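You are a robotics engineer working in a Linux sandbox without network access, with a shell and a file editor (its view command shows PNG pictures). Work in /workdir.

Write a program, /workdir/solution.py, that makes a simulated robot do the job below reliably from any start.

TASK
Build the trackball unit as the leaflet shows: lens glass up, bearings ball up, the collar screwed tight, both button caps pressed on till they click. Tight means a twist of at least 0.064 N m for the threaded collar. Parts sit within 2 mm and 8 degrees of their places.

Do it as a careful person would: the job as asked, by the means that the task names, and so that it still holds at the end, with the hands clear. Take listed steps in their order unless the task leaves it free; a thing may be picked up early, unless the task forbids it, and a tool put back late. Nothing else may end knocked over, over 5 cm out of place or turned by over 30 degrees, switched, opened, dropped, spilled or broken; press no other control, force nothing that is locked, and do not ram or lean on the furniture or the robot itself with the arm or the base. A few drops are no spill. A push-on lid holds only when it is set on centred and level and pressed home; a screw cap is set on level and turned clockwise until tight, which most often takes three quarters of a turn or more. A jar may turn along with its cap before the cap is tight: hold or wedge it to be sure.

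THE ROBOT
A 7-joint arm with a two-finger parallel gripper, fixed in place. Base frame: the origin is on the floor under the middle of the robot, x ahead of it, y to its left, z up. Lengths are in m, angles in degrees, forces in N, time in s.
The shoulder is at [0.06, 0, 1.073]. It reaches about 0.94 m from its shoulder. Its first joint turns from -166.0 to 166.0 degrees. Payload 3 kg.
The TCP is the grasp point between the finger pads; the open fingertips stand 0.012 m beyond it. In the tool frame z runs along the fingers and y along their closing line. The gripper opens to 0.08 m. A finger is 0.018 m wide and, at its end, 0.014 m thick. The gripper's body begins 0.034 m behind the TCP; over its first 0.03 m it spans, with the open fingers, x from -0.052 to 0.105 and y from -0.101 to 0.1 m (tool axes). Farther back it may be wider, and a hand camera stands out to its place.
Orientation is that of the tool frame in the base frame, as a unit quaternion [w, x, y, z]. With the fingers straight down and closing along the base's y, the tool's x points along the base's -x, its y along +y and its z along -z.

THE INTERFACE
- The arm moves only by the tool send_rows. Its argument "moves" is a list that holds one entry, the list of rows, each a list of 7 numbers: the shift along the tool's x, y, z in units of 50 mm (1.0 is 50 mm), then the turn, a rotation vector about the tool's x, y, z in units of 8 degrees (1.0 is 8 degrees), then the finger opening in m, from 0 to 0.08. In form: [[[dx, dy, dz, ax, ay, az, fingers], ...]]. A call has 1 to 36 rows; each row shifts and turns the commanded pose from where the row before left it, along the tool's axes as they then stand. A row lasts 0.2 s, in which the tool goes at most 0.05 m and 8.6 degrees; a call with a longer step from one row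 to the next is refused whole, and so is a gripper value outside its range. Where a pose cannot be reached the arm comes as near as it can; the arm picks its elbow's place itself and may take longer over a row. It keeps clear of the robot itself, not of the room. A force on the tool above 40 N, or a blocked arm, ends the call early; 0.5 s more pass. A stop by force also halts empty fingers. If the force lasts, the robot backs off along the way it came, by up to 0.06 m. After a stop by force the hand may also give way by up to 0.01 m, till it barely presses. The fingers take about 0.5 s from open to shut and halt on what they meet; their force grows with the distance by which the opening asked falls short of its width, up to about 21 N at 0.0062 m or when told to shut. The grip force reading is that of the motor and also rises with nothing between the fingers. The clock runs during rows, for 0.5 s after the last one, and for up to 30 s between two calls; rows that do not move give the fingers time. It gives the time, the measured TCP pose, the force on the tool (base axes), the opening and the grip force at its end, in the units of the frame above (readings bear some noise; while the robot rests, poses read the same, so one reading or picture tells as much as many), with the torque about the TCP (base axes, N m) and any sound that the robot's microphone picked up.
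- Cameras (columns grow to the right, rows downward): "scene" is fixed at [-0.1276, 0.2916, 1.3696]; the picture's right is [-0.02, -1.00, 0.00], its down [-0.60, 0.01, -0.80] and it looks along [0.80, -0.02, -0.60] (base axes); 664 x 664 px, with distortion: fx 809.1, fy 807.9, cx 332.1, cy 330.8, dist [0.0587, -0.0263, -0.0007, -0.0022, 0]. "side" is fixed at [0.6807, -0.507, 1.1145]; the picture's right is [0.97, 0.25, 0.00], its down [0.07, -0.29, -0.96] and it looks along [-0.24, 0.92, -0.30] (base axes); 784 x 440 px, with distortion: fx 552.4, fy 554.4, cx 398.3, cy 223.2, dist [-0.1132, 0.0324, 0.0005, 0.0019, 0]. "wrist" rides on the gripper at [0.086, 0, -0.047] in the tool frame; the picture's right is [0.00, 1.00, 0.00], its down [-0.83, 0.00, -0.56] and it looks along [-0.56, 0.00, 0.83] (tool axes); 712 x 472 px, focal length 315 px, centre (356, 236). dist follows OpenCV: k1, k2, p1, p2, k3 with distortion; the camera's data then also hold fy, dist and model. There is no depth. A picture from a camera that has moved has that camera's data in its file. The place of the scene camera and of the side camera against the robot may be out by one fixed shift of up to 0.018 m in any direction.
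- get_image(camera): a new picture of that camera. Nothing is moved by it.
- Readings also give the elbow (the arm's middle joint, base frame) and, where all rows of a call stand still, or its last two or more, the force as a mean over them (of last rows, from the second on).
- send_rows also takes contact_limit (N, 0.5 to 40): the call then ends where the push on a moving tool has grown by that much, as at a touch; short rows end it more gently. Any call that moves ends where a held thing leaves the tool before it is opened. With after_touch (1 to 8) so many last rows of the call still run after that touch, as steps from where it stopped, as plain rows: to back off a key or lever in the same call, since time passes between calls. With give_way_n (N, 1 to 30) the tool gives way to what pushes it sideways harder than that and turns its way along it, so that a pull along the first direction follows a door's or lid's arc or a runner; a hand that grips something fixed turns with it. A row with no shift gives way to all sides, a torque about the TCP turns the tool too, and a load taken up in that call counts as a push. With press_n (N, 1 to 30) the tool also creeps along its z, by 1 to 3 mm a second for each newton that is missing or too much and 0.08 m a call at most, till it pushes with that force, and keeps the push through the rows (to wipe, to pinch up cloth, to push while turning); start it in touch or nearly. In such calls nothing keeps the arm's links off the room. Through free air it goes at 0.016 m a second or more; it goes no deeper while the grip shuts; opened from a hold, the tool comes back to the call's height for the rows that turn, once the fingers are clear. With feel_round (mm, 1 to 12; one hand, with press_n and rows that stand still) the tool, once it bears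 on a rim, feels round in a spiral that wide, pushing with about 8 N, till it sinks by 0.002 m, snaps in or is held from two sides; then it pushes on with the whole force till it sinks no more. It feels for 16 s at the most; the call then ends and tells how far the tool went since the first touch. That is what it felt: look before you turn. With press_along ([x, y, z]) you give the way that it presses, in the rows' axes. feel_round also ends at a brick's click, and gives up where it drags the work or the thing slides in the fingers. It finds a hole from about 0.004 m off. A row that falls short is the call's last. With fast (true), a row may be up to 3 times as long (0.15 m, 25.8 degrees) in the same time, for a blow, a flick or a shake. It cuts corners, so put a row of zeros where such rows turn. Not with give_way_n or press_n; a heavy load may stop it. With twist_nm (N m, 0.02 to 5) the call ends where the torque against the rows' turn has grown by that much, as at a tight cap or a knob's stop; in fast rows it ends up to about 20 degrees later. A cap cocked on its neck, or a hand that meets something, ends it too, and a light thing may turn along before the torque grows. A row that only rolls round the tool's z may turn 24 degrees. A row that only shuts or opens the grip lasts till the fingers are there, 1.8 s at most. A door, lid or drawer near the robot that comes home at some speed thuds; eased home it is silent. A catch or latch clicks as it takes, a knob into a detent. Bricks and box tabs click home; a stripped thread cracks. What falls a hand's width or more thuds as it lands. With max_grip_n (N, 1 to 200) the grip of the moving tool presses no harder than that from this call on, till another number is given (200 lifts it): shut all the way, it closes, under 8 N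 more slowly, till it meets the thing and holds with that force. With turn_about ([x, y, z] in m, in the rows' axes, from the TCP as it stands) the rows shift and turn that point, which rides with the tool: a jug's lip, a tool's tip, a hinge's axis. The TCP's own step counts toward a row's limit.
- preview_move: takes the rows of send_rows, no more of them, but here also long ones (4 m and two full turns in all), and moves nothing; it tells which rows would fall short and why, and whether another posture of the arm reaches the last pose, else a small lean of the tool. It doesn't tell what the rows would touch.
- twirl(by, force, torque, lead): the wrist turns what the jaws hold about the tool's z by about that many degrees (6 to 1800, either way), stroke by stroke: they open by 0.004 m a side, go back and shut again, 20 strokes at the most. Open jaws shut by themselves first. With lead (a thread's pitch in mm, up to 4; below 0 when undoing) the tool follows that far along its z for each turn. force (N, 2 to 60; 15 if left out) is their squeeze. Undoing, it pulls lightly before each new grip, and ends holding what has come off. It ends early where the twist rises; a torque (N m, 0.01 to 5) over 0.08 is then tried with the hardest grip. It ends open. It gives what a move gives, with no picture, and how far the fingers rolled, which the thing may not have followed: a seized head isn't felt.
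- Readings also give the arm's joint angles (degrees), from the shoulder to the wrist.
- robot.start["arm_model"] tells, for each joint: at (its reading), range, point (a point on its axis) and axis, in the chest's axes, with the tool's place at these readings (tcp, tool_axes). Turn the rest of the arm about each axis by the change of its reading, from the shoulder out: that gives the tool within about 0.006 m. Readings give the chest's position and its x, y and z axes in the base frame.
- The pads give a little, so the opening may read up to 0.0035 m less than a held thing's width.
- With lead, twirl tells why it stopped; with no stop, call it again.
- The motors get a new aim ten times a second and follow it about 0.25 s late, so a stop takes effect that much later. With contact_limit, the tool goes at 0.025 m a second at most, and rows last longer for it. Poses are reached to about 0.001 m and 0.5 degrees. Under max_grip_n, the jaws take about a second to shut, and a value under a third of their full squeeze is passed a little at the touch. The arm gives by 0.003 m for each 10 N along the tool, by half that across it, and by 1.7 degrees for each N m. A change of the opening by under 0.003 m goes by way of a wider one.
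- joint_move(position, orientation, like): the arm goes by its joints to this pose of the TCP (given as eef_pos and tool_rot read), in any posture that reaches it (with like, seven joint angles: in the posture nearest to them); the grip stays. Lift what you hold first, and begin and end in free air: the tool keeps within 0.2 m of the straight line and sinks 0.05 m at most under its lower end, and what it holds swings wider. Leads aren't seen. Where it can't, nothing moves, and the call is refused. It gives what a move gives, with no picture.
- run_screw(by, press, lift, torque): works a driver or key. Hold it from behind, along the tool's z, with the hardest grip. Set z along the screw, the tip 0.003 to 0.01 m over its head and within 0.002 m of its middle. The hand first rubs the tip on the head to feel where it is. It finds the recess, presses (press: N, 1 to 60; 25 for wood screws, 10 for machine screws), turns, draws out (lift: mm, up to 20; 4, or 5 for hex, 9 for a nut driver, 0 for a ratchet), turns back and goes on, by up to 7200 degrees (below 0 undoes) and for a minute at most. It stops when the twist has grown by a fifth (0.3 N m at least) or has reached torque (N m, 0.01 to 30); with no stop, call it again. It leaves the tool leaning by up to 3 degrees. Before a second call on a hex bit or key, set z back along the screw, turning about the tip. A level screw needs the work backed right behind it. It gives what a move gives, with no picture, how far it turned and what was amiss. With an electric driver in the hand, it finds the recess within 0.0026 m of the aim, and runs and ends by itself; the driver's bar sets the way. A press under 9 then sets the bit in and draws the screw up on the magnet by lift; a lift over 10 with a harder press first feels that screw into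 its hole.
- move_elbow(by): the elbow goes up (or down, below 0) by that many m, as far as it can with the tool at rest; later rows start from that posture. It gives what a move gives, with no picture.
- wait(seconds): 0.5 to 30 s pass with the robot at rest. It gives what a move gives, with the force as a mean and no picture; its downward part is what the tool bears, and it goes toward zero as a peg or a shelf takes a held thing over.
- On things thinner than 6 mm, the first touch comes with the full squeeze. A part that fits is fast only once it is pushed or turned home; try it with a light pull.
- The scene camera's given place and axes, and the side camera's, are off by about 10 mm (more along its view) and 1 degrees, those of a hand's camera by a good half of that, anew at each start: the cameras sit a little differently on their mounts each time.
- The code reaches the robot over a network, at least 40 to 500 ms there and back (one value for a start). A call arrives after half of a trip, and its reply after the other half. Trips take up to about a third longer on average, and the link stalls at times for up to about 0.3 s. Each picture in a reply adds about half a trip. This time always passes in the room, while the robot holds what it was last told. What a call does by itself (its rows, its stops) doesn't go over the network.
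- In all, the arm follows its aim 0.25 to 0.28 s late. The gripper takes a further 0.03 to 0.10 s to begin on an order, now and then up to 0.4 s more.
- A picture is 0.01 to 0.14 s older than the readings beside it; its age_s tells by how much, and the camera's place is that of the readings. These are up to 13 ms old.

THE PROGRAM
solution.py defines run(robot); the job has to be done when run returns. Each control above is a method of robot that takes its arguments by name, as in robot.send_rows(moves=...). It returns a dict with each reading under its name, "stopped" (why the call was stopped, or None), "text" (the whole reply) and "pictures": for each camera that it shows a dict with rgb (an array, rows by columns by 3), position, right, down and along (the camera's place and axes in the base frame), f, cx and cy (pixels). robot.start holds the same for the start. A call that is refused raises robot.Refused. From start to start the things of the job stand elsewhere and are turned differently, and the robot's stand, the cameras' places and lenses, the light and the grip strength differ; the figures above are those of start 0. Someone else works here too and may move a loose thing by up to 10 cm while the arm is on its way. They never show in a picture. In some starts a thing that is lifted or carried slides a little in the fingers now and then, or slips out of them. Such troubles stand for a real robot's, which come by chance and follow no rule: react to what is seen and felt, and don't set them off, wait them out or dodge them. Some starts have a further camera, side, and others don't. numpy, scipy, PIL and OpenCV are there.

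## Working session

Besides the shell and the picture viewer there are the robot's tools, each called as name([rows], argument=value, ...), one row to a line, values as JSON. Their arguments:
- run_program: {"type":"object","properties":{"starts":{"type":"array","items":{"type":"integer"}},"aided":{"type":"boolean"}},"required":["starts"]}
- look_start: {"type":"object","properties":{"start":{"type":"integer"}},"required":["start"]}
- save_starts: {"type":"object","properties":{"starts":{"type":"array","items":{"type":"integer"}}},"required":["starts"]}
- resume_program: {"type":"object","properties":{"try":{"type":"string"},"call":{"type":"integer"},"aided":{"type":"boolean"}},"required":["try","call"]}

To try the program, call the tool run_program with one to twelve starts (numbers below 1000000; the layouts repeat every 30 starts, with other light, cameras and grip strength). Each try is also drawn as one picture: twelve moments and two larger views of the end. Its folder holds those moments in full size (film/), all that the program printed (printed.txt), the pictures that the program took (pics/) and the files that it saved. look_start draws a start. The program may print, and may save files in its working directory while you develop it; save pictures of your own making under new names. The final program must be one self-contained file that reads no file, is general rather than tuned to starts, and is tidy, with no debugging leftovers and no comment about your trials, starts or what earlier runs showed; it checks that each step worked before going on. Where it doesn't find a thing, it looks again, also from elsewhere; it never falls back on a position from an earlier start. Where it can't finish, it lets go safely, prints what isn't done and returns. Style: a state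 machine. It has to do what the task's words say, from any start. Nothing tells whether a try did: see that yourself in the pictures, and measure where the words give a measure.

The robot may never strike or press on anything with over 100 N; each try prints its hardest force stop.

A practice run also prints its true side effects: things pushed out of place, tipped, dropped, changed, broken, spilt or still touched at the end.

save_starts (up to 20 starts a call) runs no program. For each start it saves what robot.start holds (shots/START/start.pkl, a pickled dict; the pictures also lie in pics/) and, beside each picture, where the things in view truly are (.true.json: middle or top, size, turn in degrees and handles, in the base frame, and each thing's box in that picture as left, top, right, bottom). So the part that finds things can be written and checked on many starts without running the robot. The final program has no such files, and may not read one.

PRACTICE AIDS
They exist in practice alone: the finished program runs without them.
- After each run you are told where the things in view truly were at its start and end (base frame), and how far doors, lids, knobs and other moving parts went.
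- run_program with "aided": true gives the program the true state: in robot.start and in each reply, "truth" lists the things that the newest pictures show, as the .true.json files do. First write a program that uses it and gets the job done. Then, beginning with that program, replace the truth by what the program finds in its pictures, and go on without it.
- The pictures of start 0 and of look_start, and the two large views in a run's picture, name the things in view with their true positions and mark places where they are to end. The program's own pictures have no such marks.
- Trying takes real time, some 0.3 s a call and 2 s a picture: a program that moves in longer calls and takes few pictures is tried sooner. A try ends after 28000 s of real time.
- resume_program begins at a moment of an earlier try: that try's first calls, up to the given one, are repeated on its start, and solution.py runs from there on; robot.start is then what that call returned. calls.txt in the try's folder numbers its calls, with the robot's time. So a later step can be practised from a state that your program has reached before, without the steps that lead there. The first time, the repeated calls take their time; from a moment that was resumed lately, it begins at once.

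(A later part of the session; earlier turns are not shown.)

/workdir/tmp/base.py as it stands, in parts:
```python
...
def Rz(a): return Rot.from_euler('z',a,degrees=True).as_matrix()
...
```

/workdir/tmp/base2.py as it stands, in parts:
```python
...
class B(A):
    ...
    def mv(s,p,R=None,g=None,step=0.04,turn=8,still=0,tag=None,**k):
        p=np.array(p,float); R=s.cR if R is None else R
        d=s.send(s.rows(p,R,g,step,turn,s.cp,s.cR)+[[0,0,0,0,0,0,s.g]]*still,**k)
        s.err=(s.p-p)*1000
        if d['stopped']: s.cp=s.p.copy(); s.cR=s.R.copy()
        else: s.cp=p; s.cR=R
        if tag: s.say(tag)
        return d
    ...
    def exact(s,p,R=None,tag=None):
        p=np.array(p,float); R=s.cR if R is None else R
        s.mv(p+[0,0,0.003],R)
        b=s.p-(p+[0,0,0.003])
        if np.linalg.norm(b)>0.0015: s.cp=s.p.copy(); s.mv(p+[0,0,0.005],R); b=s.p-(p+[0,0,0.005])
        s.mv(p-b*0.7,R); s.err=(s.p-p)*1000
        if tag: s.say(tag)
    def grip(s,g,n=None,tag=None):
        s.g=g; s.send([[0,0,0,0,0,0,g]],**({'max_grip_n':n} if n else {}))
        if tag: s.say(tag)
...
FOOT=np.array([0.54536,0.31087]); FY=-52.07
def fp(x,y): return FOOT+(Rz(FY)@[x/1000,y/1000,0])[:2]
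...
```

resume_program(try="runs/010_start0", call=111, aided=true)

```text
start 0: the program ran to its end; ended at 195 s after 22 calls; force stops 1, the hardest at 44 N; side effects: none; picture: runs/012_start0/film.png
truly, at the start (base frame, m): weighted foot middle [0.545, 0.311, 0.757], turned -52.0 degrees; blue sensor board middle [0.435, 0.516, 0.755], turned -22.0 degrees; bearing carrier middle [0.651, 0.224, 0.747], turned 173.0 degrees; lens barrel middle [0.408, 0.433, 0.751], turned 70.0 degrees; ball bearing unit middle [0.397, 0.292, 0.748], turned -163.0 degrees; ball bearing unit middle [0.549, 0.204, 0.748], turned 12.0 degrees; ball bearing unit middle [0.42, 0.27, 0.748], turned 105.0 degrees; red ball middle [0.364, 0.368, 0.757], turned 116.0 degrees; threaded collar middle [0.718, 0.269, 0.766], turned 57.0 degrees; button cap middle [0.759, 0.098, 0.746], turned -60.0 degrees; button cap middle [0.641, 0.374, 0.746], turned 42.0 degrees
truly, at the end (base frame, m): weighted foot middle [0.546, 0.311, 0.757], turned -52.0 degrees; blue sensor board middle [0.545, 0.311, 0.766], turned -53.0 degrees; bearing carrier middle [0.545, 0.31, 0.773], turned -52.0 degrees; lens barrel middle [0.408, 0.433, 0.751], turned 70.0 degrees; ball bearing unit middle [0.397, 0.292, 0.748], turned -163.0 degrees; ball bearing unit middle [0.549, 0.204, 0.748], turned 12.0 degrees; ball bearing unit middle [0.42, 0.27, 0.748], turned 105.0 degrees; red ball middle [0.364, 0.368, 0.757], turned 116.0 degrees; threaded collar middle [0.546, 0.311, 0.782], turned 135.0 degrees; button cap middle [0.759, 0.098, 0.746], turned -60.0 degrees; button cap middle [0.575, 0.274, 0.763], turned -52.0 degrees; small parts tray middle [0.446, 0.468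, 0.746], turned -42.0 degrees; leaflet middle [0.734, 0.487, 0.873], turned -50.0 degrees
STOP stopped in row 5: the force on the tool passed its limit at 44 N (the readings are from after the stop); the commanded pose is now the measured one
-52.07 [575.2 272.8 775.4] [-2.46, 0.35, 7.46] snap None
   truth button cap [0.759, 0.098, 0.746] -60.0 0 [0.74, 0.752]
   truth button cap [0.574, 0.274, 0.763] -52.0 3 [0.756, 0.77]
   truth button cap [0.759, 0.098, 0.746] -60.0 0 [0.74, 0.752]
   truth button cap [0.575, 0.274, 0.763] -52.0 0 [0.757, 0.769]
```

```bash
cd /workdir; cat > tmp/e8.py <<'E'
def ff(p): return (Rz(-FY)@np.r_[(p[:2]-FOOT)*1000,0])[:2].round(2)
def run(robot):
    a=B(robot); a.g=0.0; a.grip(0,200)
    for dx,dy in OFFS:
        dst=fp(-47+dx,dy)
        a.mv([*dst,0.788]); a.exact([*dst,0.783]); a.mv([*dst,0.7775],step=0.003); log=[]
        for i in range(14):
            d=a.mv(a.cp+[0,0,-0.0015],still=2); log.append((round(a.p[2]*1000-770,1),d['mean force'][2]))
            if d['mean force'][2]>17 or d.get('heard'): break
        print((dx,dy),ff(a.p),' '.join(f'{z}:{f:.0f}' for z,f in log),(Rz(-FY)@d['mean force']).round(1),d.get('heard'),d['stopped'])
        if d.get('heard'): break
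E
(cat tmp/base.py tmp/base2.py; echo "OFFS=[(0,1.5),(0,-1.5),(1.5,0),(-1.5,0),(0,1),(0,-1),(1,0),(-1,0),(0,0.5),(0,-0.5),(0.5,0),(-0.5,0),(0,0)]"; cat tmp/e8.py) > solution.py
```

```text
(no output)
```

resume_program(try="runs/010_start0", call=147)

```text
start 0: the program ran to its end; ended at 222 s after 19 calls; force stops 0; side effects: tb button white is still touched; picture: runs/013_start0/film.png
truly, at the start (base frame, m): weighted foot middle [0.545, 0.311, 0.757], turned -52.0 degrees; blue sensor board middle [0.435, 0.516, 0.755], turned -22.0 degrees; bearing carrier middle [0.651, 0.224, 0.747], turned 173.0 degrees; lens barrel middle [0.408, 0.433, 0.751], turned 70.0 degrees; ball bearing unit middle [0.397, 0.292, 0.748], turned -163.0 degrees; ball bearing unit middle [0.549, 0.204, 0.748], turned 12.0 degrees; ball bearing unit middle [0.42, 0.27, 0.748], turned 105.0 degrees; red ball middle [0.364, 0.368, 0.757], turned 116.0 degrees; threaded collar middle [0.718, 0.269, 0.766], turned 57.0 degrees; button cap middle [0.759, 0.098, 0.746], turned -60.0 degrees; button cap middle [0.641, 0.374, 0.746], turned 42.0 degrees
truly, at the end (base frame, m): weighted foot middle [0.545, 0.31, 0.757], turned -52.0 degrees; lens barrel middle [0.408, 0.433, 0.751], turned 70.0 degrees; ball bearing unit middle [0.397, 0.292, 0.748], turned -163.0 degrees; ball bearing unit middle [0.549, 0.204, 0.748], turned 12.0 degrees; ball bearing unit middle [0.42, 0.27, 0.748], turned 105.0 degrees; red ball middle [0.364, 0.368, 0.757], turned 116.0 degrees; threaded collar middle [0.545, 0.31, 0.782], turned 135.0 degrees; button cap middle [0.516, 0.347, 0.763], turned 128.0 degrees; button cap middle [0.574, 0.273, 0.763], turned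 128.0 degrees; small parts tray middle [0.446, 0.468, 0.746], turned -42.0 degrees; leaflet middle [0.734, 0.487, 0.873], turned -50.0 degrees
(0, 1.5) [-47.08   3.9 ] 9.9:8 9.8:10 9.7:14 9.5:15 9.3:19 [-0.5 -0.9 18.8] None None
(0, -1.5) [-47.22  -0.68] 8.2:4 5.1:1 5.0:3 4.8:6 3.8:8 [ 0.1 -0.4  8. ] snap None
```

```bash
cd /workdir; ls; ls tmp runs; cat tmp/base.py tmp/base2.py; cat tmp/geo.py; cat tmp/edge2.py
```

```text
pics
runs
shots
solution.py
start0
tmp
runs:
003_start0
004_start0
005_start0
006_start0
007_start0
008_start0
009_start0
010_start0
011_start0
012_start0
013_start0

tmp:
a.png
b.png
base.py
base2.py
c.png
d.png
e.png
e1.py
e2.py
e3.py
e4.py
e5.py
e6.py
e7.py
e8.py
edge.py
edge2.py
g1.py
g2.py
g3.py
g4.py
g5.py
g6.py
g7.py
geo.py
k0.npy
k1.npy
leaf.py
m0.png
m1.png
m2.png
m3.png
m4.png
mm.png
mont.py
import numpy as np, cv2, pickle, json
from scipy.spatial.transform import Rotation as Rot
def quat_R(q): return Rot.from_quat([q[1],q[2],q[3],q[0]]).as_matrix()
def R_quat(R):
    q=Rot.from_matrix(R).as_quat(); return [q[3],q[0],q[1],q[2]]
def Rz(a): return Rot.from_euler('z',a,degrees=True).as_matrix()
def Ry(a): return Rot.from_euler('y',a,degrees=True).as_matrix()
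def Rx(a): return Rot.from_euler('x',a,degrees=True).as_matrix()
DOWN=np.diag([-1.,1,-1])
def down(yaw,pitch=0): return Rz(yaw)@DOWN@Ry(pitch)
CAM=np.array([0.0854,0,-0.0474])
class A:
    def __init__(s,robot):
        s.r=robot; s.take(robot.start); s.g=0.08; s.log=[]
    def take(s,d):
        s.d=d; s.p=np.array(d['eef_pos']); s.R=quat_R(d['tool_rot']); return d
    def rows(s,p,R,g=None,step=0.04,turn=8,p0=None,R0=None):
        if g is not None: s.g=g
        p0=s.p if p0 is None else p0; R0=s.R if R0 is None else R0
        rv=Rot.from_matrix(R0.T@R).as_rotvec()
        n=max(1,int(np.ceil(max(np.linalg.norm(p-p0)/step,np.degrees(np.linalg.norm(rv))/turn))))
        out=[]
        for i in range(n):
            Ri=R0@Rot.from_rotvec(rv*i/n).as_matrix()
            out.append([*(Ri.T@(p-p0)/n/0.05),*(np.degrees(rv)/n/8),s.g])
        return [[float(v) for v in r] for r in out]
    def send(s,rows,**k):
        for i in range(0,len(rows),36):
            d=s.take(s.r.send_rows(moves=[rows[i:i+36]],**k))
            if d['stopped']: print('STOP',d['stopped']); break
        return d
    def go(s,p,R=None,g=None,step=0.04,turn=8,**k):
        p=np.array(p,float); R=s.R if R is None else R
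        d=s.send(s.rows(p,R,g,step,turn),**k)
        s.err=(s.p-p)*1000; s.rerr=np.degrees(Rot.from_matrix(s.R@R.T).as_rotvec())
        return d
    def pic(s,tag=None,cam='wrist'):
        d=s.r.get_image(camera=cam)
        s.log.append(dict(tag=tag,pic=d['pictures'][cam],p=s.p,R=s.R,truth=d.get('truth'),d={k:v for k,v in d.items() if k!='pictures'}))
        return d
    def save(s): pickle.dump(s.log,open('log.pkl','wb'))
exec(open('/workdir/tmp/base.py').read()) if False else None
class B(A):
    def __init__(s,robot):
        A.__init__(s,robot); s.cp=s.p.copy(); s.cR=s.R.copy()
    def mv(s,p,R=None,g=None,step=0.04,turn=8,still=0,tag=None,**k):
        p=np.array(p,float); R=s.cR if R is None else R
        d=s.send(s.rows(p,R,g,step,turn,s.cp,s.cR)+[[0,0,0,0,0,0,s.g]]*still,**k)
        s.err=(s.p-p)*1000
        if d['stopped']: s.cp=s.p.copy(); s.cR=s.R.copy()
        else: s.cp=p; s.cR=R
        if tag: s.say(tag)
        return d
    def say(s,tag):
        d=s.d; ex=[l for l in d['text'].split('\n') if not l.split(':')[0] in ('time_s','eef_pos','tool_rot','wrist_force','wrist_torque','grip_width','finger_force','joint angles','elbow','chest position','chest axes',"joints allow a turn about the tool's z of")]
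        print(tag,(s.p*1000).round(1),'e',s.err.round(1),'F',d['wrist_force'],'T',d['wrist_torque'],'w',d['grip_width'],d['finger_force'],ex)
    def exact(s,p,R=None,tag=None):
        p=np.array(p,float); R=s.cR if R is None else R
        s.mv(p+[0,0,0.003],R)
        b=s.p-(p+[0,0,0.003])
        if np.linalg.norm(b)>0.0015: s.cp=s.p.copy(); s.mv(p+[0,0,0.005],R); b=s.p-(p+[0,0,0.005])
        s.mv(p-b*0.7,R); s.err=(s.p-p)*1000
        if tag: s.say(tag)
    def grip(s,g,n=None,tag=None):
        s.g=g; s.send([[0,0,0,0,0,0,g]],**({'max_grip_n':n} if n else {}))
        if tag: s.say(tag)
    def over(s,xy,yaw,z=0.86,g=None):
        s.mv([s.cp[0],s.cp[1],max(z,s.cp[2])]); s.mv([xy[0],xy[1],z],down(yaw),g)
FOOT=np.array([0.54536,0.31087]); FY=-52.07
def fp(x,y): return FOOT+(Rz(FY)@[x/1000,y/1000,0])[:2]
def tr(a,name):
    for t in a.d.get('truth') or []:
        if name in t['name']: print('   truth',t['name'],t['centre'],t['yaw'],t['tilt'],t['foot_top_z'])
import pickle,cv2,numpy as np
from scipy.optimize import least_squares
from scipy.spatial.transform import Rotation as Rot
from scipy import ndimage as ndi
exec(open('/workdir/tmp/base.py').read())
L=pickle.load(open('/workdir/runs/004_start0/log.pkl','rb'))
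def cam(l,k):
    p=l['pic']; Rc=np.array([p['right'],p['down'],p['along']]).T
    u,_,vt=np.linalg.svd(Rc); Rc=u@vt
    return p['position']+Rc@k[:3], Rc@Rot.from_rotvec(k[3:6]).as_matrix(), p['f']*(1+(k[6] if len(k)>6 else 0))
def proj(l,k,P):
    c,R,f=cam(l,k); q=(P-c)@R
    return q[...,:2]/q[...,2:]*f+[356,236]
def rect(l,k,c,z,yaw,half=(.03,.03),res=1e-4):
    x,y=np.meshgrid(np.arange(-half[0],half[0],res),-np.arange(-half[1],half[1],res))
    P=np.stack([x,y,0*x],-1)@Rz(yaw).T+[c[0],c[1],z]
    uv=proj(l,k,P).astype(np.float32)
    return cv2.remap(l['pic']['rgb'],uv[...,0],uv[...,1],cv2.INTER_CUBIC)[:,:,::-1]
exec(open('/workdir/tmp/edge.py').read())
k1=np.load('/workdir/tmp/k1.npy')
# pieces: (kind, points, polarity) ; polarity +1: inside brighter, -1 inside darker, 0 any
def box(c,h): return np.array([[c[0]+a*h[0],c[1]+b*h[1],c[2]+d*h[2]] for a in(-1,1) for b in(-1,1) for d in(-1,1)])
def ring(c,r,n=48): return circ(c,r,n)[:,:3]
def rrect(hx,hy,r,z,n=8):
    return np.vstack([circ([sx*(hx-r),sy*(hy-r),z],r,n,a-45/n*0,a+90)[:,:3] for sx,sy,a in((1,1,0),(-1,1,90),(-1,-1,180),(1,-1,270))])
def topo(l,k,P,step=2.5):
    uv=proj(l,k,P); h=cv2.convexHull(uv.astype(np.float32),returnPoints=False).ravel()
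    a,b=h,np.roll(h,-1); d=uv[b]-uv[a]; ln=np.linalg.norm(d,axis=1); cs=np.r_[0,np.cumsum(ln)]
    n=max(12,int(cs[-1]/step)); s=(np.arange(n)+.5)*cs[-1]/n; e=np.searchsorted(cs,s)-1
    nn=np.c_[d[:,1],-d[:,0]]/ln[:,None]; nn*=np.sign((nn*(uv[a]-uv[h].mean(0))).sum(1))[:,None]
    return a[e],b[e],((s-cs[e])/ln[e])[:,None],nn[e]
def meas2(l,uv,n,polar,rng):
    img=l.setdefault('img',(255*(l['pic']['rgb']/255.)**GAM).astype(np.float32)); t=np.c_[-n[:,1],n[:,0]]
    s=np.arange(-rng-1,rng+1.01,0.25); pr=0
    for o in (-1,0,1):
        q=(uv[:,None]+s[None,:,None]*n[:,None]+o*0.7*t[:,None]).astype(np.float32)
        pr=pr+cv2.remap(img,q[...,0],q[...,1],cv2.INTER_CUBIC)/3
    D=ndi.gaussian_filter1d(pr,2.5,axis=1,order=1)*4
    g=np.linalg.norm(D,axis=2) if np.isscalar(polar) and polar==0 else np.maximum(0,-(D*polar).sum(2))
    sc=g*np.exp(-0.5*(s/(rng*0.8))**2); pk=(g>=np.roll(g,1,1))&(g>=np.roll(g,-1,1)); sc[~pk]=0; sc[:,:3]=0; sc[:,-3:]=0
    i=np.clip(sc.argmax(1),1,len(s)-2); r=np.arange(len(i)); a,b,c=g[r,i-1],g[r,i],g[r,i+1]
    d=s[i]+0.25*np.clip(0.5*(a-c)/np.minimum(a-2*b+c,-1e-6),-1,1)
    return uv+d[:,None]*n,(sc[r,i]>0)*np.clip(b/1.5,0,1)
def W(P,x): return (P@Rz(x[3]).T+x[:3])/1000
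def fit2(views,model,x,kf=lambda x:k1,rngs=(4,3,2,2),show=None,fix=(),out='a'):
    x=np.array(x,float); free=[i for i in range(len(x)) if i not in fix]
    for rng in rngs:
        M=[]
        for l in views:
            for j,(P,p) in enumerate(model(x)):
                P=W(P,x); a,b,t,n=topo(l,kf(x),P); uv=proj(l,kf(x),P[a]*(1-t)+P[b]*t)
                M.append((l,j,a,b,t,n,*meas2(l,uv,n,p,rng)))
        def res(y):
            z=x.copy(); z[free]=y; Ps=[W(P,z) for P,_ in model(z)]; k=kf(z)
            return np.concatenate([((proj(l,k,Ps[j][a]*(1-t)+Ps[j][b]*t)-m)*n).sum(1)*w for l,j,a,b,t,n,m,w in M]+[0.05*(y-x[free])])
        r=least_squares(res,x[free],loss='cauchy',f_scale=max(0.25,rng/8),max_nfev=15); x[free]=r.x
    e=res(x[free]); print('mad',np.median(abs(e)).round(3),'inl',(abs(e)<0.6).mean().round(2),x.round(2).tolist())
    if show:
        o=[]; Ps=[W(P,x) for P,_ in model(x)]
        for l in views[:8]:
            uv=np.vstack([proj(l,kf(x),Ps[j][a]*(1-t)+Ps[j][b]*t) for l2,j,a,b,t,n,m,w in M if l2 is l]); c=(uv.max(0)+uv.min(0))/2; h=show
            A=np.array([[1,0,h-c[0]+.0],[0,1,h-c[1]]])*(240/h)
            im=cv2.warpAffine(l['pic']['rgb'][:,:,::-1].copy(),A,(480,480),flags=cv2.INTER_CUBIC)
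            for u in uv: cv2.circle(im,tuple(((A@[*u,1])*16).astype(int)),16,(255,0,255),-1,cv2.LINE_AA,4)
            o.append(im)
        cv2.imwrite(f'/workdir/tmp/{out}.png',np.hstack(o) if len(o)<5 else np.vstack([np.hstack(o[i:i+4]) for i in (0,4)]))
    return x
```

View /workdir/start0/pics/000_scene.png

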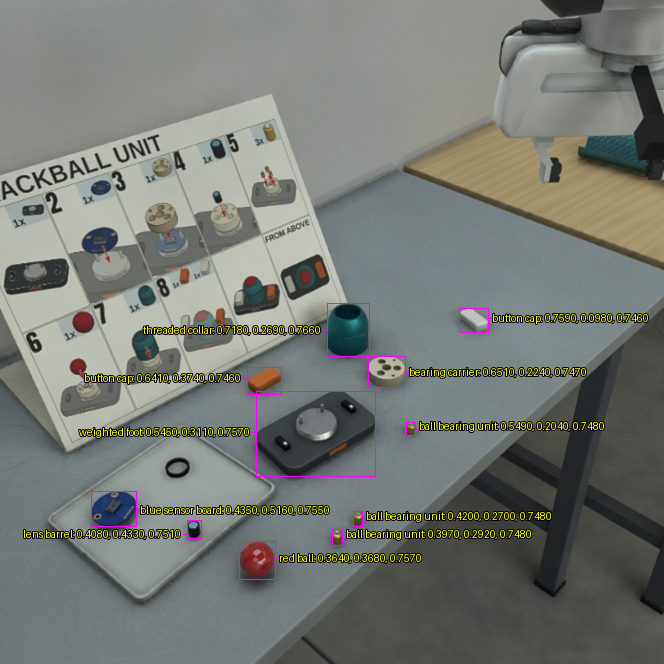

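```bash
cd /workdir; for f in tmp/e4.py tmp/e5.py tmp/e6.py tmp/e7.py tmp/e8.py; do echo "#### $f"; cat $f; done; cat tmp/edge.py | head -30; cat shots/0/pics/000_scene.true.json | head -60
```

```text
#### tmp/e4.py
def pickplace(a,name,src,yaw,z,opening,force,dst,Y,zh,zd):
    a.over(src,yaw,g=opening); a.exact([*src,z],tag=name+' at'); 
    a.grip(0,force,name+' grip'); a.mv(a.cp+[0,0,0.03],tag='lift'); a.pic(name+'_hand'); tr(a,name)
    a.over(dst,Y); a.exact([*dst,zh],tag='hover'); a.pic(name+'_hover')
    a.mv(a.cp+[0,0,zd-zh],step=0.002,contact_limit=3,tag='down'); a.pic(name+'_in'); tr(a,name)
    a.grip(opening,tag='open'); a.mv(a.cp+[0,0,0.03],tag='up'); a.pic(name+'_done'); tr(a,name)
def run(robot):
    a=B(robot)
    pickplace(a,'board',[.43492,.51561],68.35,0.753-0.0025+0.012,0.056,10,FOOT,38,0.777+0.0095,0.7645+0.012)
    pickplace(a,'carrier',[.65123,.22389],-6.8,0.744+0.012,0.056,10,FOOT,128,0.777+0.016,0.7656+0.015)
    pickplace(a,'lens',[.40748,.43264],38,0.744+0.007+0.012,0.02,8,FOOT,38,0.782+0.019,0.7805+0.012)
    for src,ang in (([.4203,.2706],90),([.397,.292],210),([.549,.204],330)):
        Y={90:38,210:-22,330:98}[ang]
        pickplace(a,'unit',src,Y if ang==330 else 130 if ang==90 else 38,0.747+0.012,0.018,8,fp(13*np.cos(np.radians(ang)),13*np.sin(np.radians(ang))),Y,0.782+0.019,0.7805+0.012)
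    a.save()
#### tmp/e5.py
def run(robot):
    a=B(robot); a.g=0.056
    src=[.71821,.26953]
    a.over(src,40,g=0.07,z=0.87); a.exact([*src,0.772]); a.grip(0,15,'grip'); a.mv(a.cp+[0,0,0.09]); 
    a.over(FOOT,120,z=0.87); a.exact([*FOOT,0.782+0.032],tag='hover')
    a.mv(a.cp+[0,0,-0.03],step=0.003,contact_limit=4); a.say('down'); tot=0
    for k in range(8):
        y0=120
        for i in range(3):
            d=a.send([[0,0,0,0,0,1.5,a.g]]*4,press_n=3,twist_nm=0.07); y=np.degrees(np.arctan2(-a.R[1,0],-a.R[0,0])); tot+=y0-y; y0=y
            print(round(tot),(a.p*1000).round(1),d['wrist_force'],d['wrist_torque'],d['stopped'],[(t['yaw']) for t in d['truth'] if 'collar' in t['name'] or 'foot' in t['name']])
            if d['stopped']: break
        if d['stopped']: break
        a.cp=a.p.copy(); a.cR=a.R.copy(); z=a.p[2]; a.grip(0.064); a.mv([*FOOT,z],down(120)); a.grip(0,15)
    print(robot.wait(seconds=1)['text'])
    a.pic('col_turn'); tr(a,'collar'); tr(a,'foot')
    for i in range(5):
        d=a.send([[0,0,0,0,0,0.25,a.g]]); print(np.degrees(np.arctan2(-a.R[1,0],-a.R[0,0])).round(1),(a.p*1000).round(1),d['wrist_force'],d['wrist_torque'],d['stopped'],d.get('sound'),[(t['yaw']) for t in d['truth'] if 'collar' in t['name'] or 'foot' in t['name']])
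    a.grip(0.07,tag='open'); a.cp=a.p.copy(); a.cR=a.R.copy(); a.mv(a.cp+[0,0,0.06]); a.pic('done'); tr(a,'collar'); tr(a,'foot')
    a.save()
#### tmp/e6.py
def run(robot):
    a=B(robot); a.g=0
    for i in range(22):
        T=[]
        for j in range(8): T.append(a.send([[0,0,0,0,0,0,0]])['wrist_torque'][2])
        d=a.d
        print(np.degrees(np.arctan2(-a.R[1,0],-a.R[0,0])).round(1),np.mean(T).round(3),np.std(T).round(3),d['mean force'],[(t['yaw']) for t in d['truth'] if 'collar' in t['name'] or 'foot' in t['name']])
        d=a.send([[0,0,0,0,0,0.5,0]]); 
        if set(d)-set(robot.start)-{'mean force'}: print(d['text'])
#### tmp/e7.py
def run(robot):
    a=B(robot); a.g=0.056
    for src,y,dst,Y,off in (([.64143,.37431],41.8,fp(47,0),127.93,0),([.759,.098],120,fp(-47,0),-52.07,0)):
        a.over(src,y,g=0.054,z=0.86); a.exact([*src,0.745+0.012],tag='at'); a.grip(0,12,'grip'); a.mv(a.cp+[0,0,0.1]); tr(a,'cap')
        a.over(dst,Y,z=0.86); a.exact([*dst,0.766+0.017],tag='hover'); a.pic('cap_hover'); tr(a,'cap')
        for i in range(3):
            d=a.mv([*dst,0.771],step=0.002,contact_limit=3+2*i,tag='down')
            if not d['stopped']: break
        a.pic('cap_in'); tr(a,'cap')
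        a.grip(0.054); a.mv(a.cp+[0,0,0.015]); a.pic('cap_set'); tr(a,'cap'); a.grip(0.002,200); a.mv([*dst,0.7845])
        for i in range(10):
            d=a.mv(a.cp+[0,0,-0.0011],still=2,tag='press')
            if d['mean force'][2]>22: break
        a.mv(a.cp+[0,0,0.03]); a.pic('cap_done'); tr(a,'cap')
    a.save()
#### tmp/e8.py
def ff(p): return (Rz(-FY)@np.r_[(p[:2]-FOOT)*1000,0])[:2].round(2)
def run(robot):
    a=B(robot); a.g=0.0; a.grip(0,200)
    for dx,dy in OFFS:
        dst=fp(-47+dx,dy)
        a.mv([*dst,0.788]); a.exact([*dst,0.783]); a.mv([*dst,0.7775],step=0.003); log=[]
        for i in range(14):
            d=a.mv(a.cp+[0,0,-0.0015],still=2); log.append((round(a.p[2]*1000-770,1),d['mean force'][2]))
            if d['mean force'][2]>17 or d.get('heard'): break
        print((dx,dy),ff(a.p),' '.join(f'{z}:{f:.0f}' for z,f in log),(Rz(-FY)@d['mean force']).round(1),d.get('heard'),d['stopped'])
        if d.get('heard'): break
exec(open('/workdir/tmp/geo.py').read())
GAM=2.2
def circ(c,r,n=36,a0=0,a1=360):
    a=np.radians(np.linspace(a0,a1,n,endpoint=False)+(a1-a0)/n/2)
    return np.c_[c[0]+r*np.cos(a),c[1]+r*np.sin(a),np.full(n,c[2]),-np.sin(a),np.cos(a),0*a]
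def line(p,q,n=8,m=0.1):
    p=np.array(p,float);q=np.array(q,float); t=np.linspace(m,1-m,n)[:,None]
    return np.c_[p+t*(q-p),np.tile((q-p)/np.linalg.norm(q-p),(n,1))]
def pol(r,a): return np.array([r*np.cos(np.radians(a)),r*np.sin(np.radians(a))])
def measure(l,k,S,rng):
    img=l.setdefault('img',(255*(l['pic']['rgb']/255.)**GAM).astype(np.float32))
    uv=proj(l,k,S[:,:3]); t=proj(l,k,S[:,:3]+1e-4*S[:,3:6])-uv; t/=np.linalg.norm(t,axis=1)[:,None]; n=np.c_[-t[:,1],t[:,0]]
    s=np.arange(-rng-1,rng+1.01,0.25)
    pr=0
    for o in (-1,0,1):
        q=(uv[:,None]+s[None,:,None]*n[:,None]+o*0.7*t[:,None]).astype(np.float32)
        pr=pr+cv2.remap(img,q[...,0],q[...,1],cv2.INTER_CUBIC)/3
    g=np.linalg.norm(ndi.gaussian_filter1d(pr,2.5,axis=1,order=1),axis=2)*4
    sc=g*np.exp(-0.5*(s/(rng*0.8))**2); pk=(g>=np.roll(g,1,1))&(g>=np.roll(g,-1,1)); sc[~pk]=0; sc[:,:3]=0; sc[:,-3:]=0
    i=np.clip(sc.argmax(1),1,len(s)-2); r=np.arange(len(i))
    a,b,c=g[r,i-1],g[r,i],g[r,i+1]
    d=s[i]+0.25*np.clip(0.5*(a-c)/np.minimum(a-2*b+c,-1e-6),-1,1)
    return uv+d[:,None]*n,n,(sc[r,i]>0)*np.clip(b/2,0,1)
def fit(views,model,x,kf,rngs=(6,4,2.5,2,2),show=None,verbose=True):
    x=np.array(x,float)
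    for rng in rngs:
        M=[measure(l,kf(x),model(x,l),rng) for l in views]
        def res(x): return np.concatenate([((proj(l,kf(x),model(x,l)[:,:3])-m[0])*m[1]).sum(1)*m[2] for l,m in zip(views,M)])
        r=least_squares(res,x,loss='cauchy',f_scale=max(0.25,rng/8),max_nfev=20); x=r.x
    e=res(x)
{"time_s": 0.0, "things": [{"name": "weighted foot", "centre": [0.545, 0.311, 0.757], "size": [0.128, 0.076, 0.035], "yaw": -52.0, "tilt": 0, "foot_top_z": [0.74, 0.775], "box": [256, 391, 375, 476]}, {"name": "blue sensor board", "centre": [0.435, 0.516, 0.755], "size": [0.044, 0.044, 0.005], "yaw": -22.0, "tilt": 0, "foot_top_z": [0.753, 0.758], "box": [91, 491, 136, 526]}, {"name": "bearing carrier", "centre": [0.651, 0.224, 0.747], "size": [0.044, 0.044, 0.014], "yaw": 173.0, "tilt": 0, "foot_top_z": [0.74, 0.754], "box": [368, 356, 405, 387]}, {"name": "lens barrel", "centre": [0.408, 0.433, 0.751], "size": [0.012, 0.012, 0.014], "yaw": 70.0, "tilt": 0, "foot_top_z": [0.744, 0.757], "box": [187, 520, 201, 538]}, {"name": "ball bearing unit", "centre": [0.397, 0.292, 0.748], "size": [0.01, 0.01, 0.016], "yaw": -163.0, "tilt": 0, "foot_top_z": [0.74, 0.756], "box": [332, 529, 342, 545]}, {"name": "ball bearing unit", "centre": [0.549, 0.204, 0.748], "size": [0.01, 0.01, 0.016], "yaw": 12.0, "tilt": 0, "foot_top_z": [0.74, 0.756], "box": [406, 422, 415, 435]}, {"name": "ball bearing unit", "centre": [0.42, 0.27, 0.748], "size": [0.01, 0.01, 0.016], "yaw": 105.0, "tilt": 0, "foot_top_z": [0.74, 0.756], "box": [353, 511, 362, 526]}, {"name": "red ball", "centre": [0.364, 0.368, 0.757], "size": [0.034, 0.034, 0.034], "yaw": 116.0, "tilt": 0, "foot_top_z": [0.74, 0.774], "box": [239, 541, 275, 579]}, {"name": "threaded collar", "centre": [0.718, 0.269, 0.766], "size": [0.054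, 0.054, 0.052], "yaw": 57.0, "tilt": 0, "foot_top_z": [0.74, 0.792], "box": [327, 303, 369, 356]}, {"name": "button cap", "centre": [0.759, 0.098, 0.746], "size": [0.02, 0.04, 0.012], "yaw": -60.0, "tilt": 0, "foot_top_z": [0.74, 0.752], "box": [459, 308, 488, 332]}, {"name": "button cap", "centre": [0.641, 0.374, 0.746], "size": [0.02, 0.04, 0.012], "yaw": 42.0, "tilt": 0, "foot_top_z": [0.74, 0.752], "box": [247, 367, 281, 394]}]}
```

```bash
cd /workdir; cat tmp/g5.py tmp/g6.py tmp/g7.py | cut -c1-260; cat tmp/mont.py
```

```text
exec(open('/workdir/tmp/edge.py').read())
k1=np.load('/workdir/tmp/k1.npy')
def rectm(c,hx,hy,n=4):
    P=[np.array(c)+[a*hx,b*hy,0] for a,b in((-1,-1),(1,-1),(1,1),(-1,1))]
    return np.vstack([line(P[i],P[(i+1)%4],n,0.25) for i in range(4)])
def foot(x,l):
    px,py,hx,hy,zb,Rb,zs,sx,sy,yb=x[4:14]
    S=[rectm([s*px,py,0],hx,hy) for s in(-1,1)]+[circ([0,yb,zb],Rb,72)]
    return place(np.vstack(S),x)
x=fit(V('foot'),foot,[545,311,762.7,-52,49,-5.5,1.8,2.4,1,22.5,-1,4,10,0],lambda x:k1,rngs=(4,3,2,2),show=130); print(x.round(2).tolist())
exec(open('/workdir/tmp/edge2.py').read())
def foot(x):
    px,py,hx,hy,zp,hz,Rb,sx,sy,zs,zf,fx,fy,fr=x[4:18]
    return [(box([s*px,py,zp],[hx,hy,hz]),1) for s in(-1,1)]+[(box([s*px,0,(zs+zf)/2],[sx,sy,(zs-zf)/2]),-1) for s in(-1,1)]+[(ring([0,0,0],Rb),0)]+[(np.vstack([rrect(fx,fy,fr,zf-1),rrect(fx,fy,fr,-23)]),-1)]
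x=fit2(V('foot'),foot,[545,311,763.7,-52,47,-5,1.8,2.4,-1,.4,22,4,10,-1.5,-8,64,38,14],rngs=(4,3,3,2,2),show=130,out='a')
def brd(x):
    R,ro,ri,Rp=x[4:8]
    return [(np.vstack([ring([0,0,0],R),ring([0,0,-1.6],R)]),np.array([-1,-1,0]))]+[(ring([*pol(Rp,a),0],r),np.array([p,p,0])) for a in (30,150) for r,p in ((ro,1),(ri,-1))]
x=fit2(V('board'),brd,[435,515.6,754.5,-21.5,22,3.5,2.3,17.5],rngs=(3,2,1.5,1.5))
def bb(x):
    R,h,r2,h2,rb,zb=x[4:10]
    sp=np.vstack([ring([0,0,zb+rb*np.sin(a)],rb*np.cos(a)) for a in np.radians([0,15,30,45,60,75,89])])
    return [(np.vstack([ring([0,0,0],R),ring([0,0,h],R),ring([0,0,h2],r2)]),np.array([1,0,-1]))]
x=fit2(V('bb'),bb,[420,270,740,0,5,12,3.5,13.5,3,13],fix=(2,3,8,9),show=35,out='b')
def lens(x):
    R,h,rg,hg=x[4:8]
    return [(np.vstack([ring([0,0,0],R),ring([0,0,h],R)]),-1),(ring([0,0,hg],rg),1)]
x=fit2(V('lens'),lens,[408,433,744,0,6,13.5,4.5,13.5],fix=(3,),show=35,out='c')
def cap(x):
    hx,hy,r,h,c=x[4:9]
    return [(np.vstack([rrect(hx,hy,r,0),rrect(hx,hy,r,h-c),rrect(hx-.3*c,hy-.3*c,r-.3*c,h-.3*c),rrect(hx-c,hy-c,max(r-c,.1),h)]),np.array([1,0,-1]))]
x=fit2(V('cap'),cap,[641,374,740,42,10,20,4,12,2],fix=(2,),show=70,out='d')
def col(x):
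    R,h1,r2,r3,h,ro,ri=x[4:11]
    return [(np.vstack([ring([0,0,0],R),ring([0,0,h1],R),ring([0,0,35],r2),ring([0,0,44],r3),ring([0,0,h],ro)]),np.array([-1,.3,.3])),(ring([0,0,h],ri),-1)]
x=fit2(V('collar'),col,[718,269,740,0,27,26,26,23,52,18.5,16],fix=(2,3),show=100,out='e')
cv2.imwrite('/workdir/tmp/b.png',np.hstack([np.vstack([cv2.imread(f'/workdir/tmp/{c}.png')[:,i*480:i*480+480] for i in (0,2)]) for c in 'bcde']))
exec(open('/workdir/tmp/edge2.py').read())
L=pickle.load(open('/workdir/runs/010_start0/log.pkl','rb'))
def cap(x,p):
    hx,hy,r,h,c=9.85,19.8,4.1,11.85,1.3
    return [(np.vstack([rrect(hx,hy,r,0),rrect(hx,hy,r,h-c),rrect(hx-.3*c,hy-.3*c,r-.3*c,h-.3*c),rrect(hx-c,hy-c,max(r-c,.1),h)]),p)]
for i,(x0,p) in ((2,([574.2,273.8,757.2,128],np.array([1,0,-1]))),(3,([574.2,273.8,757.2,128],np.array([1,0,-1]))),(6,([516.5,348,758.4,128],1)),(7,([516.5,348,758.4,128],1))):
    for fix in ((),(2,)):
        x=fit2([L[i]],lambda x:cap(x,p),x0,fix=fix); print('   in foot frame',(Rz(52.07)@(x[:3]-[545.36,310.87,740])).round(2))
import cv2, numpy as np, sys
for k in range(5):
    ims=[]
    for s in range(6*k,6*k+6):
        im=cv2.imread(f'shots/{s}/pics/000_scene.png')
        im=cv2.resize(im,(664,664))
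        cv2.putText(im,str(s),(10,30),0,1,(0,0,255),2)
        ims.append(im)
    cv2.imwrite(f'tmp/m{k}.png',np.vstack([np.hstack(ims[:3]),np.hstack(ims[3:])]))
```

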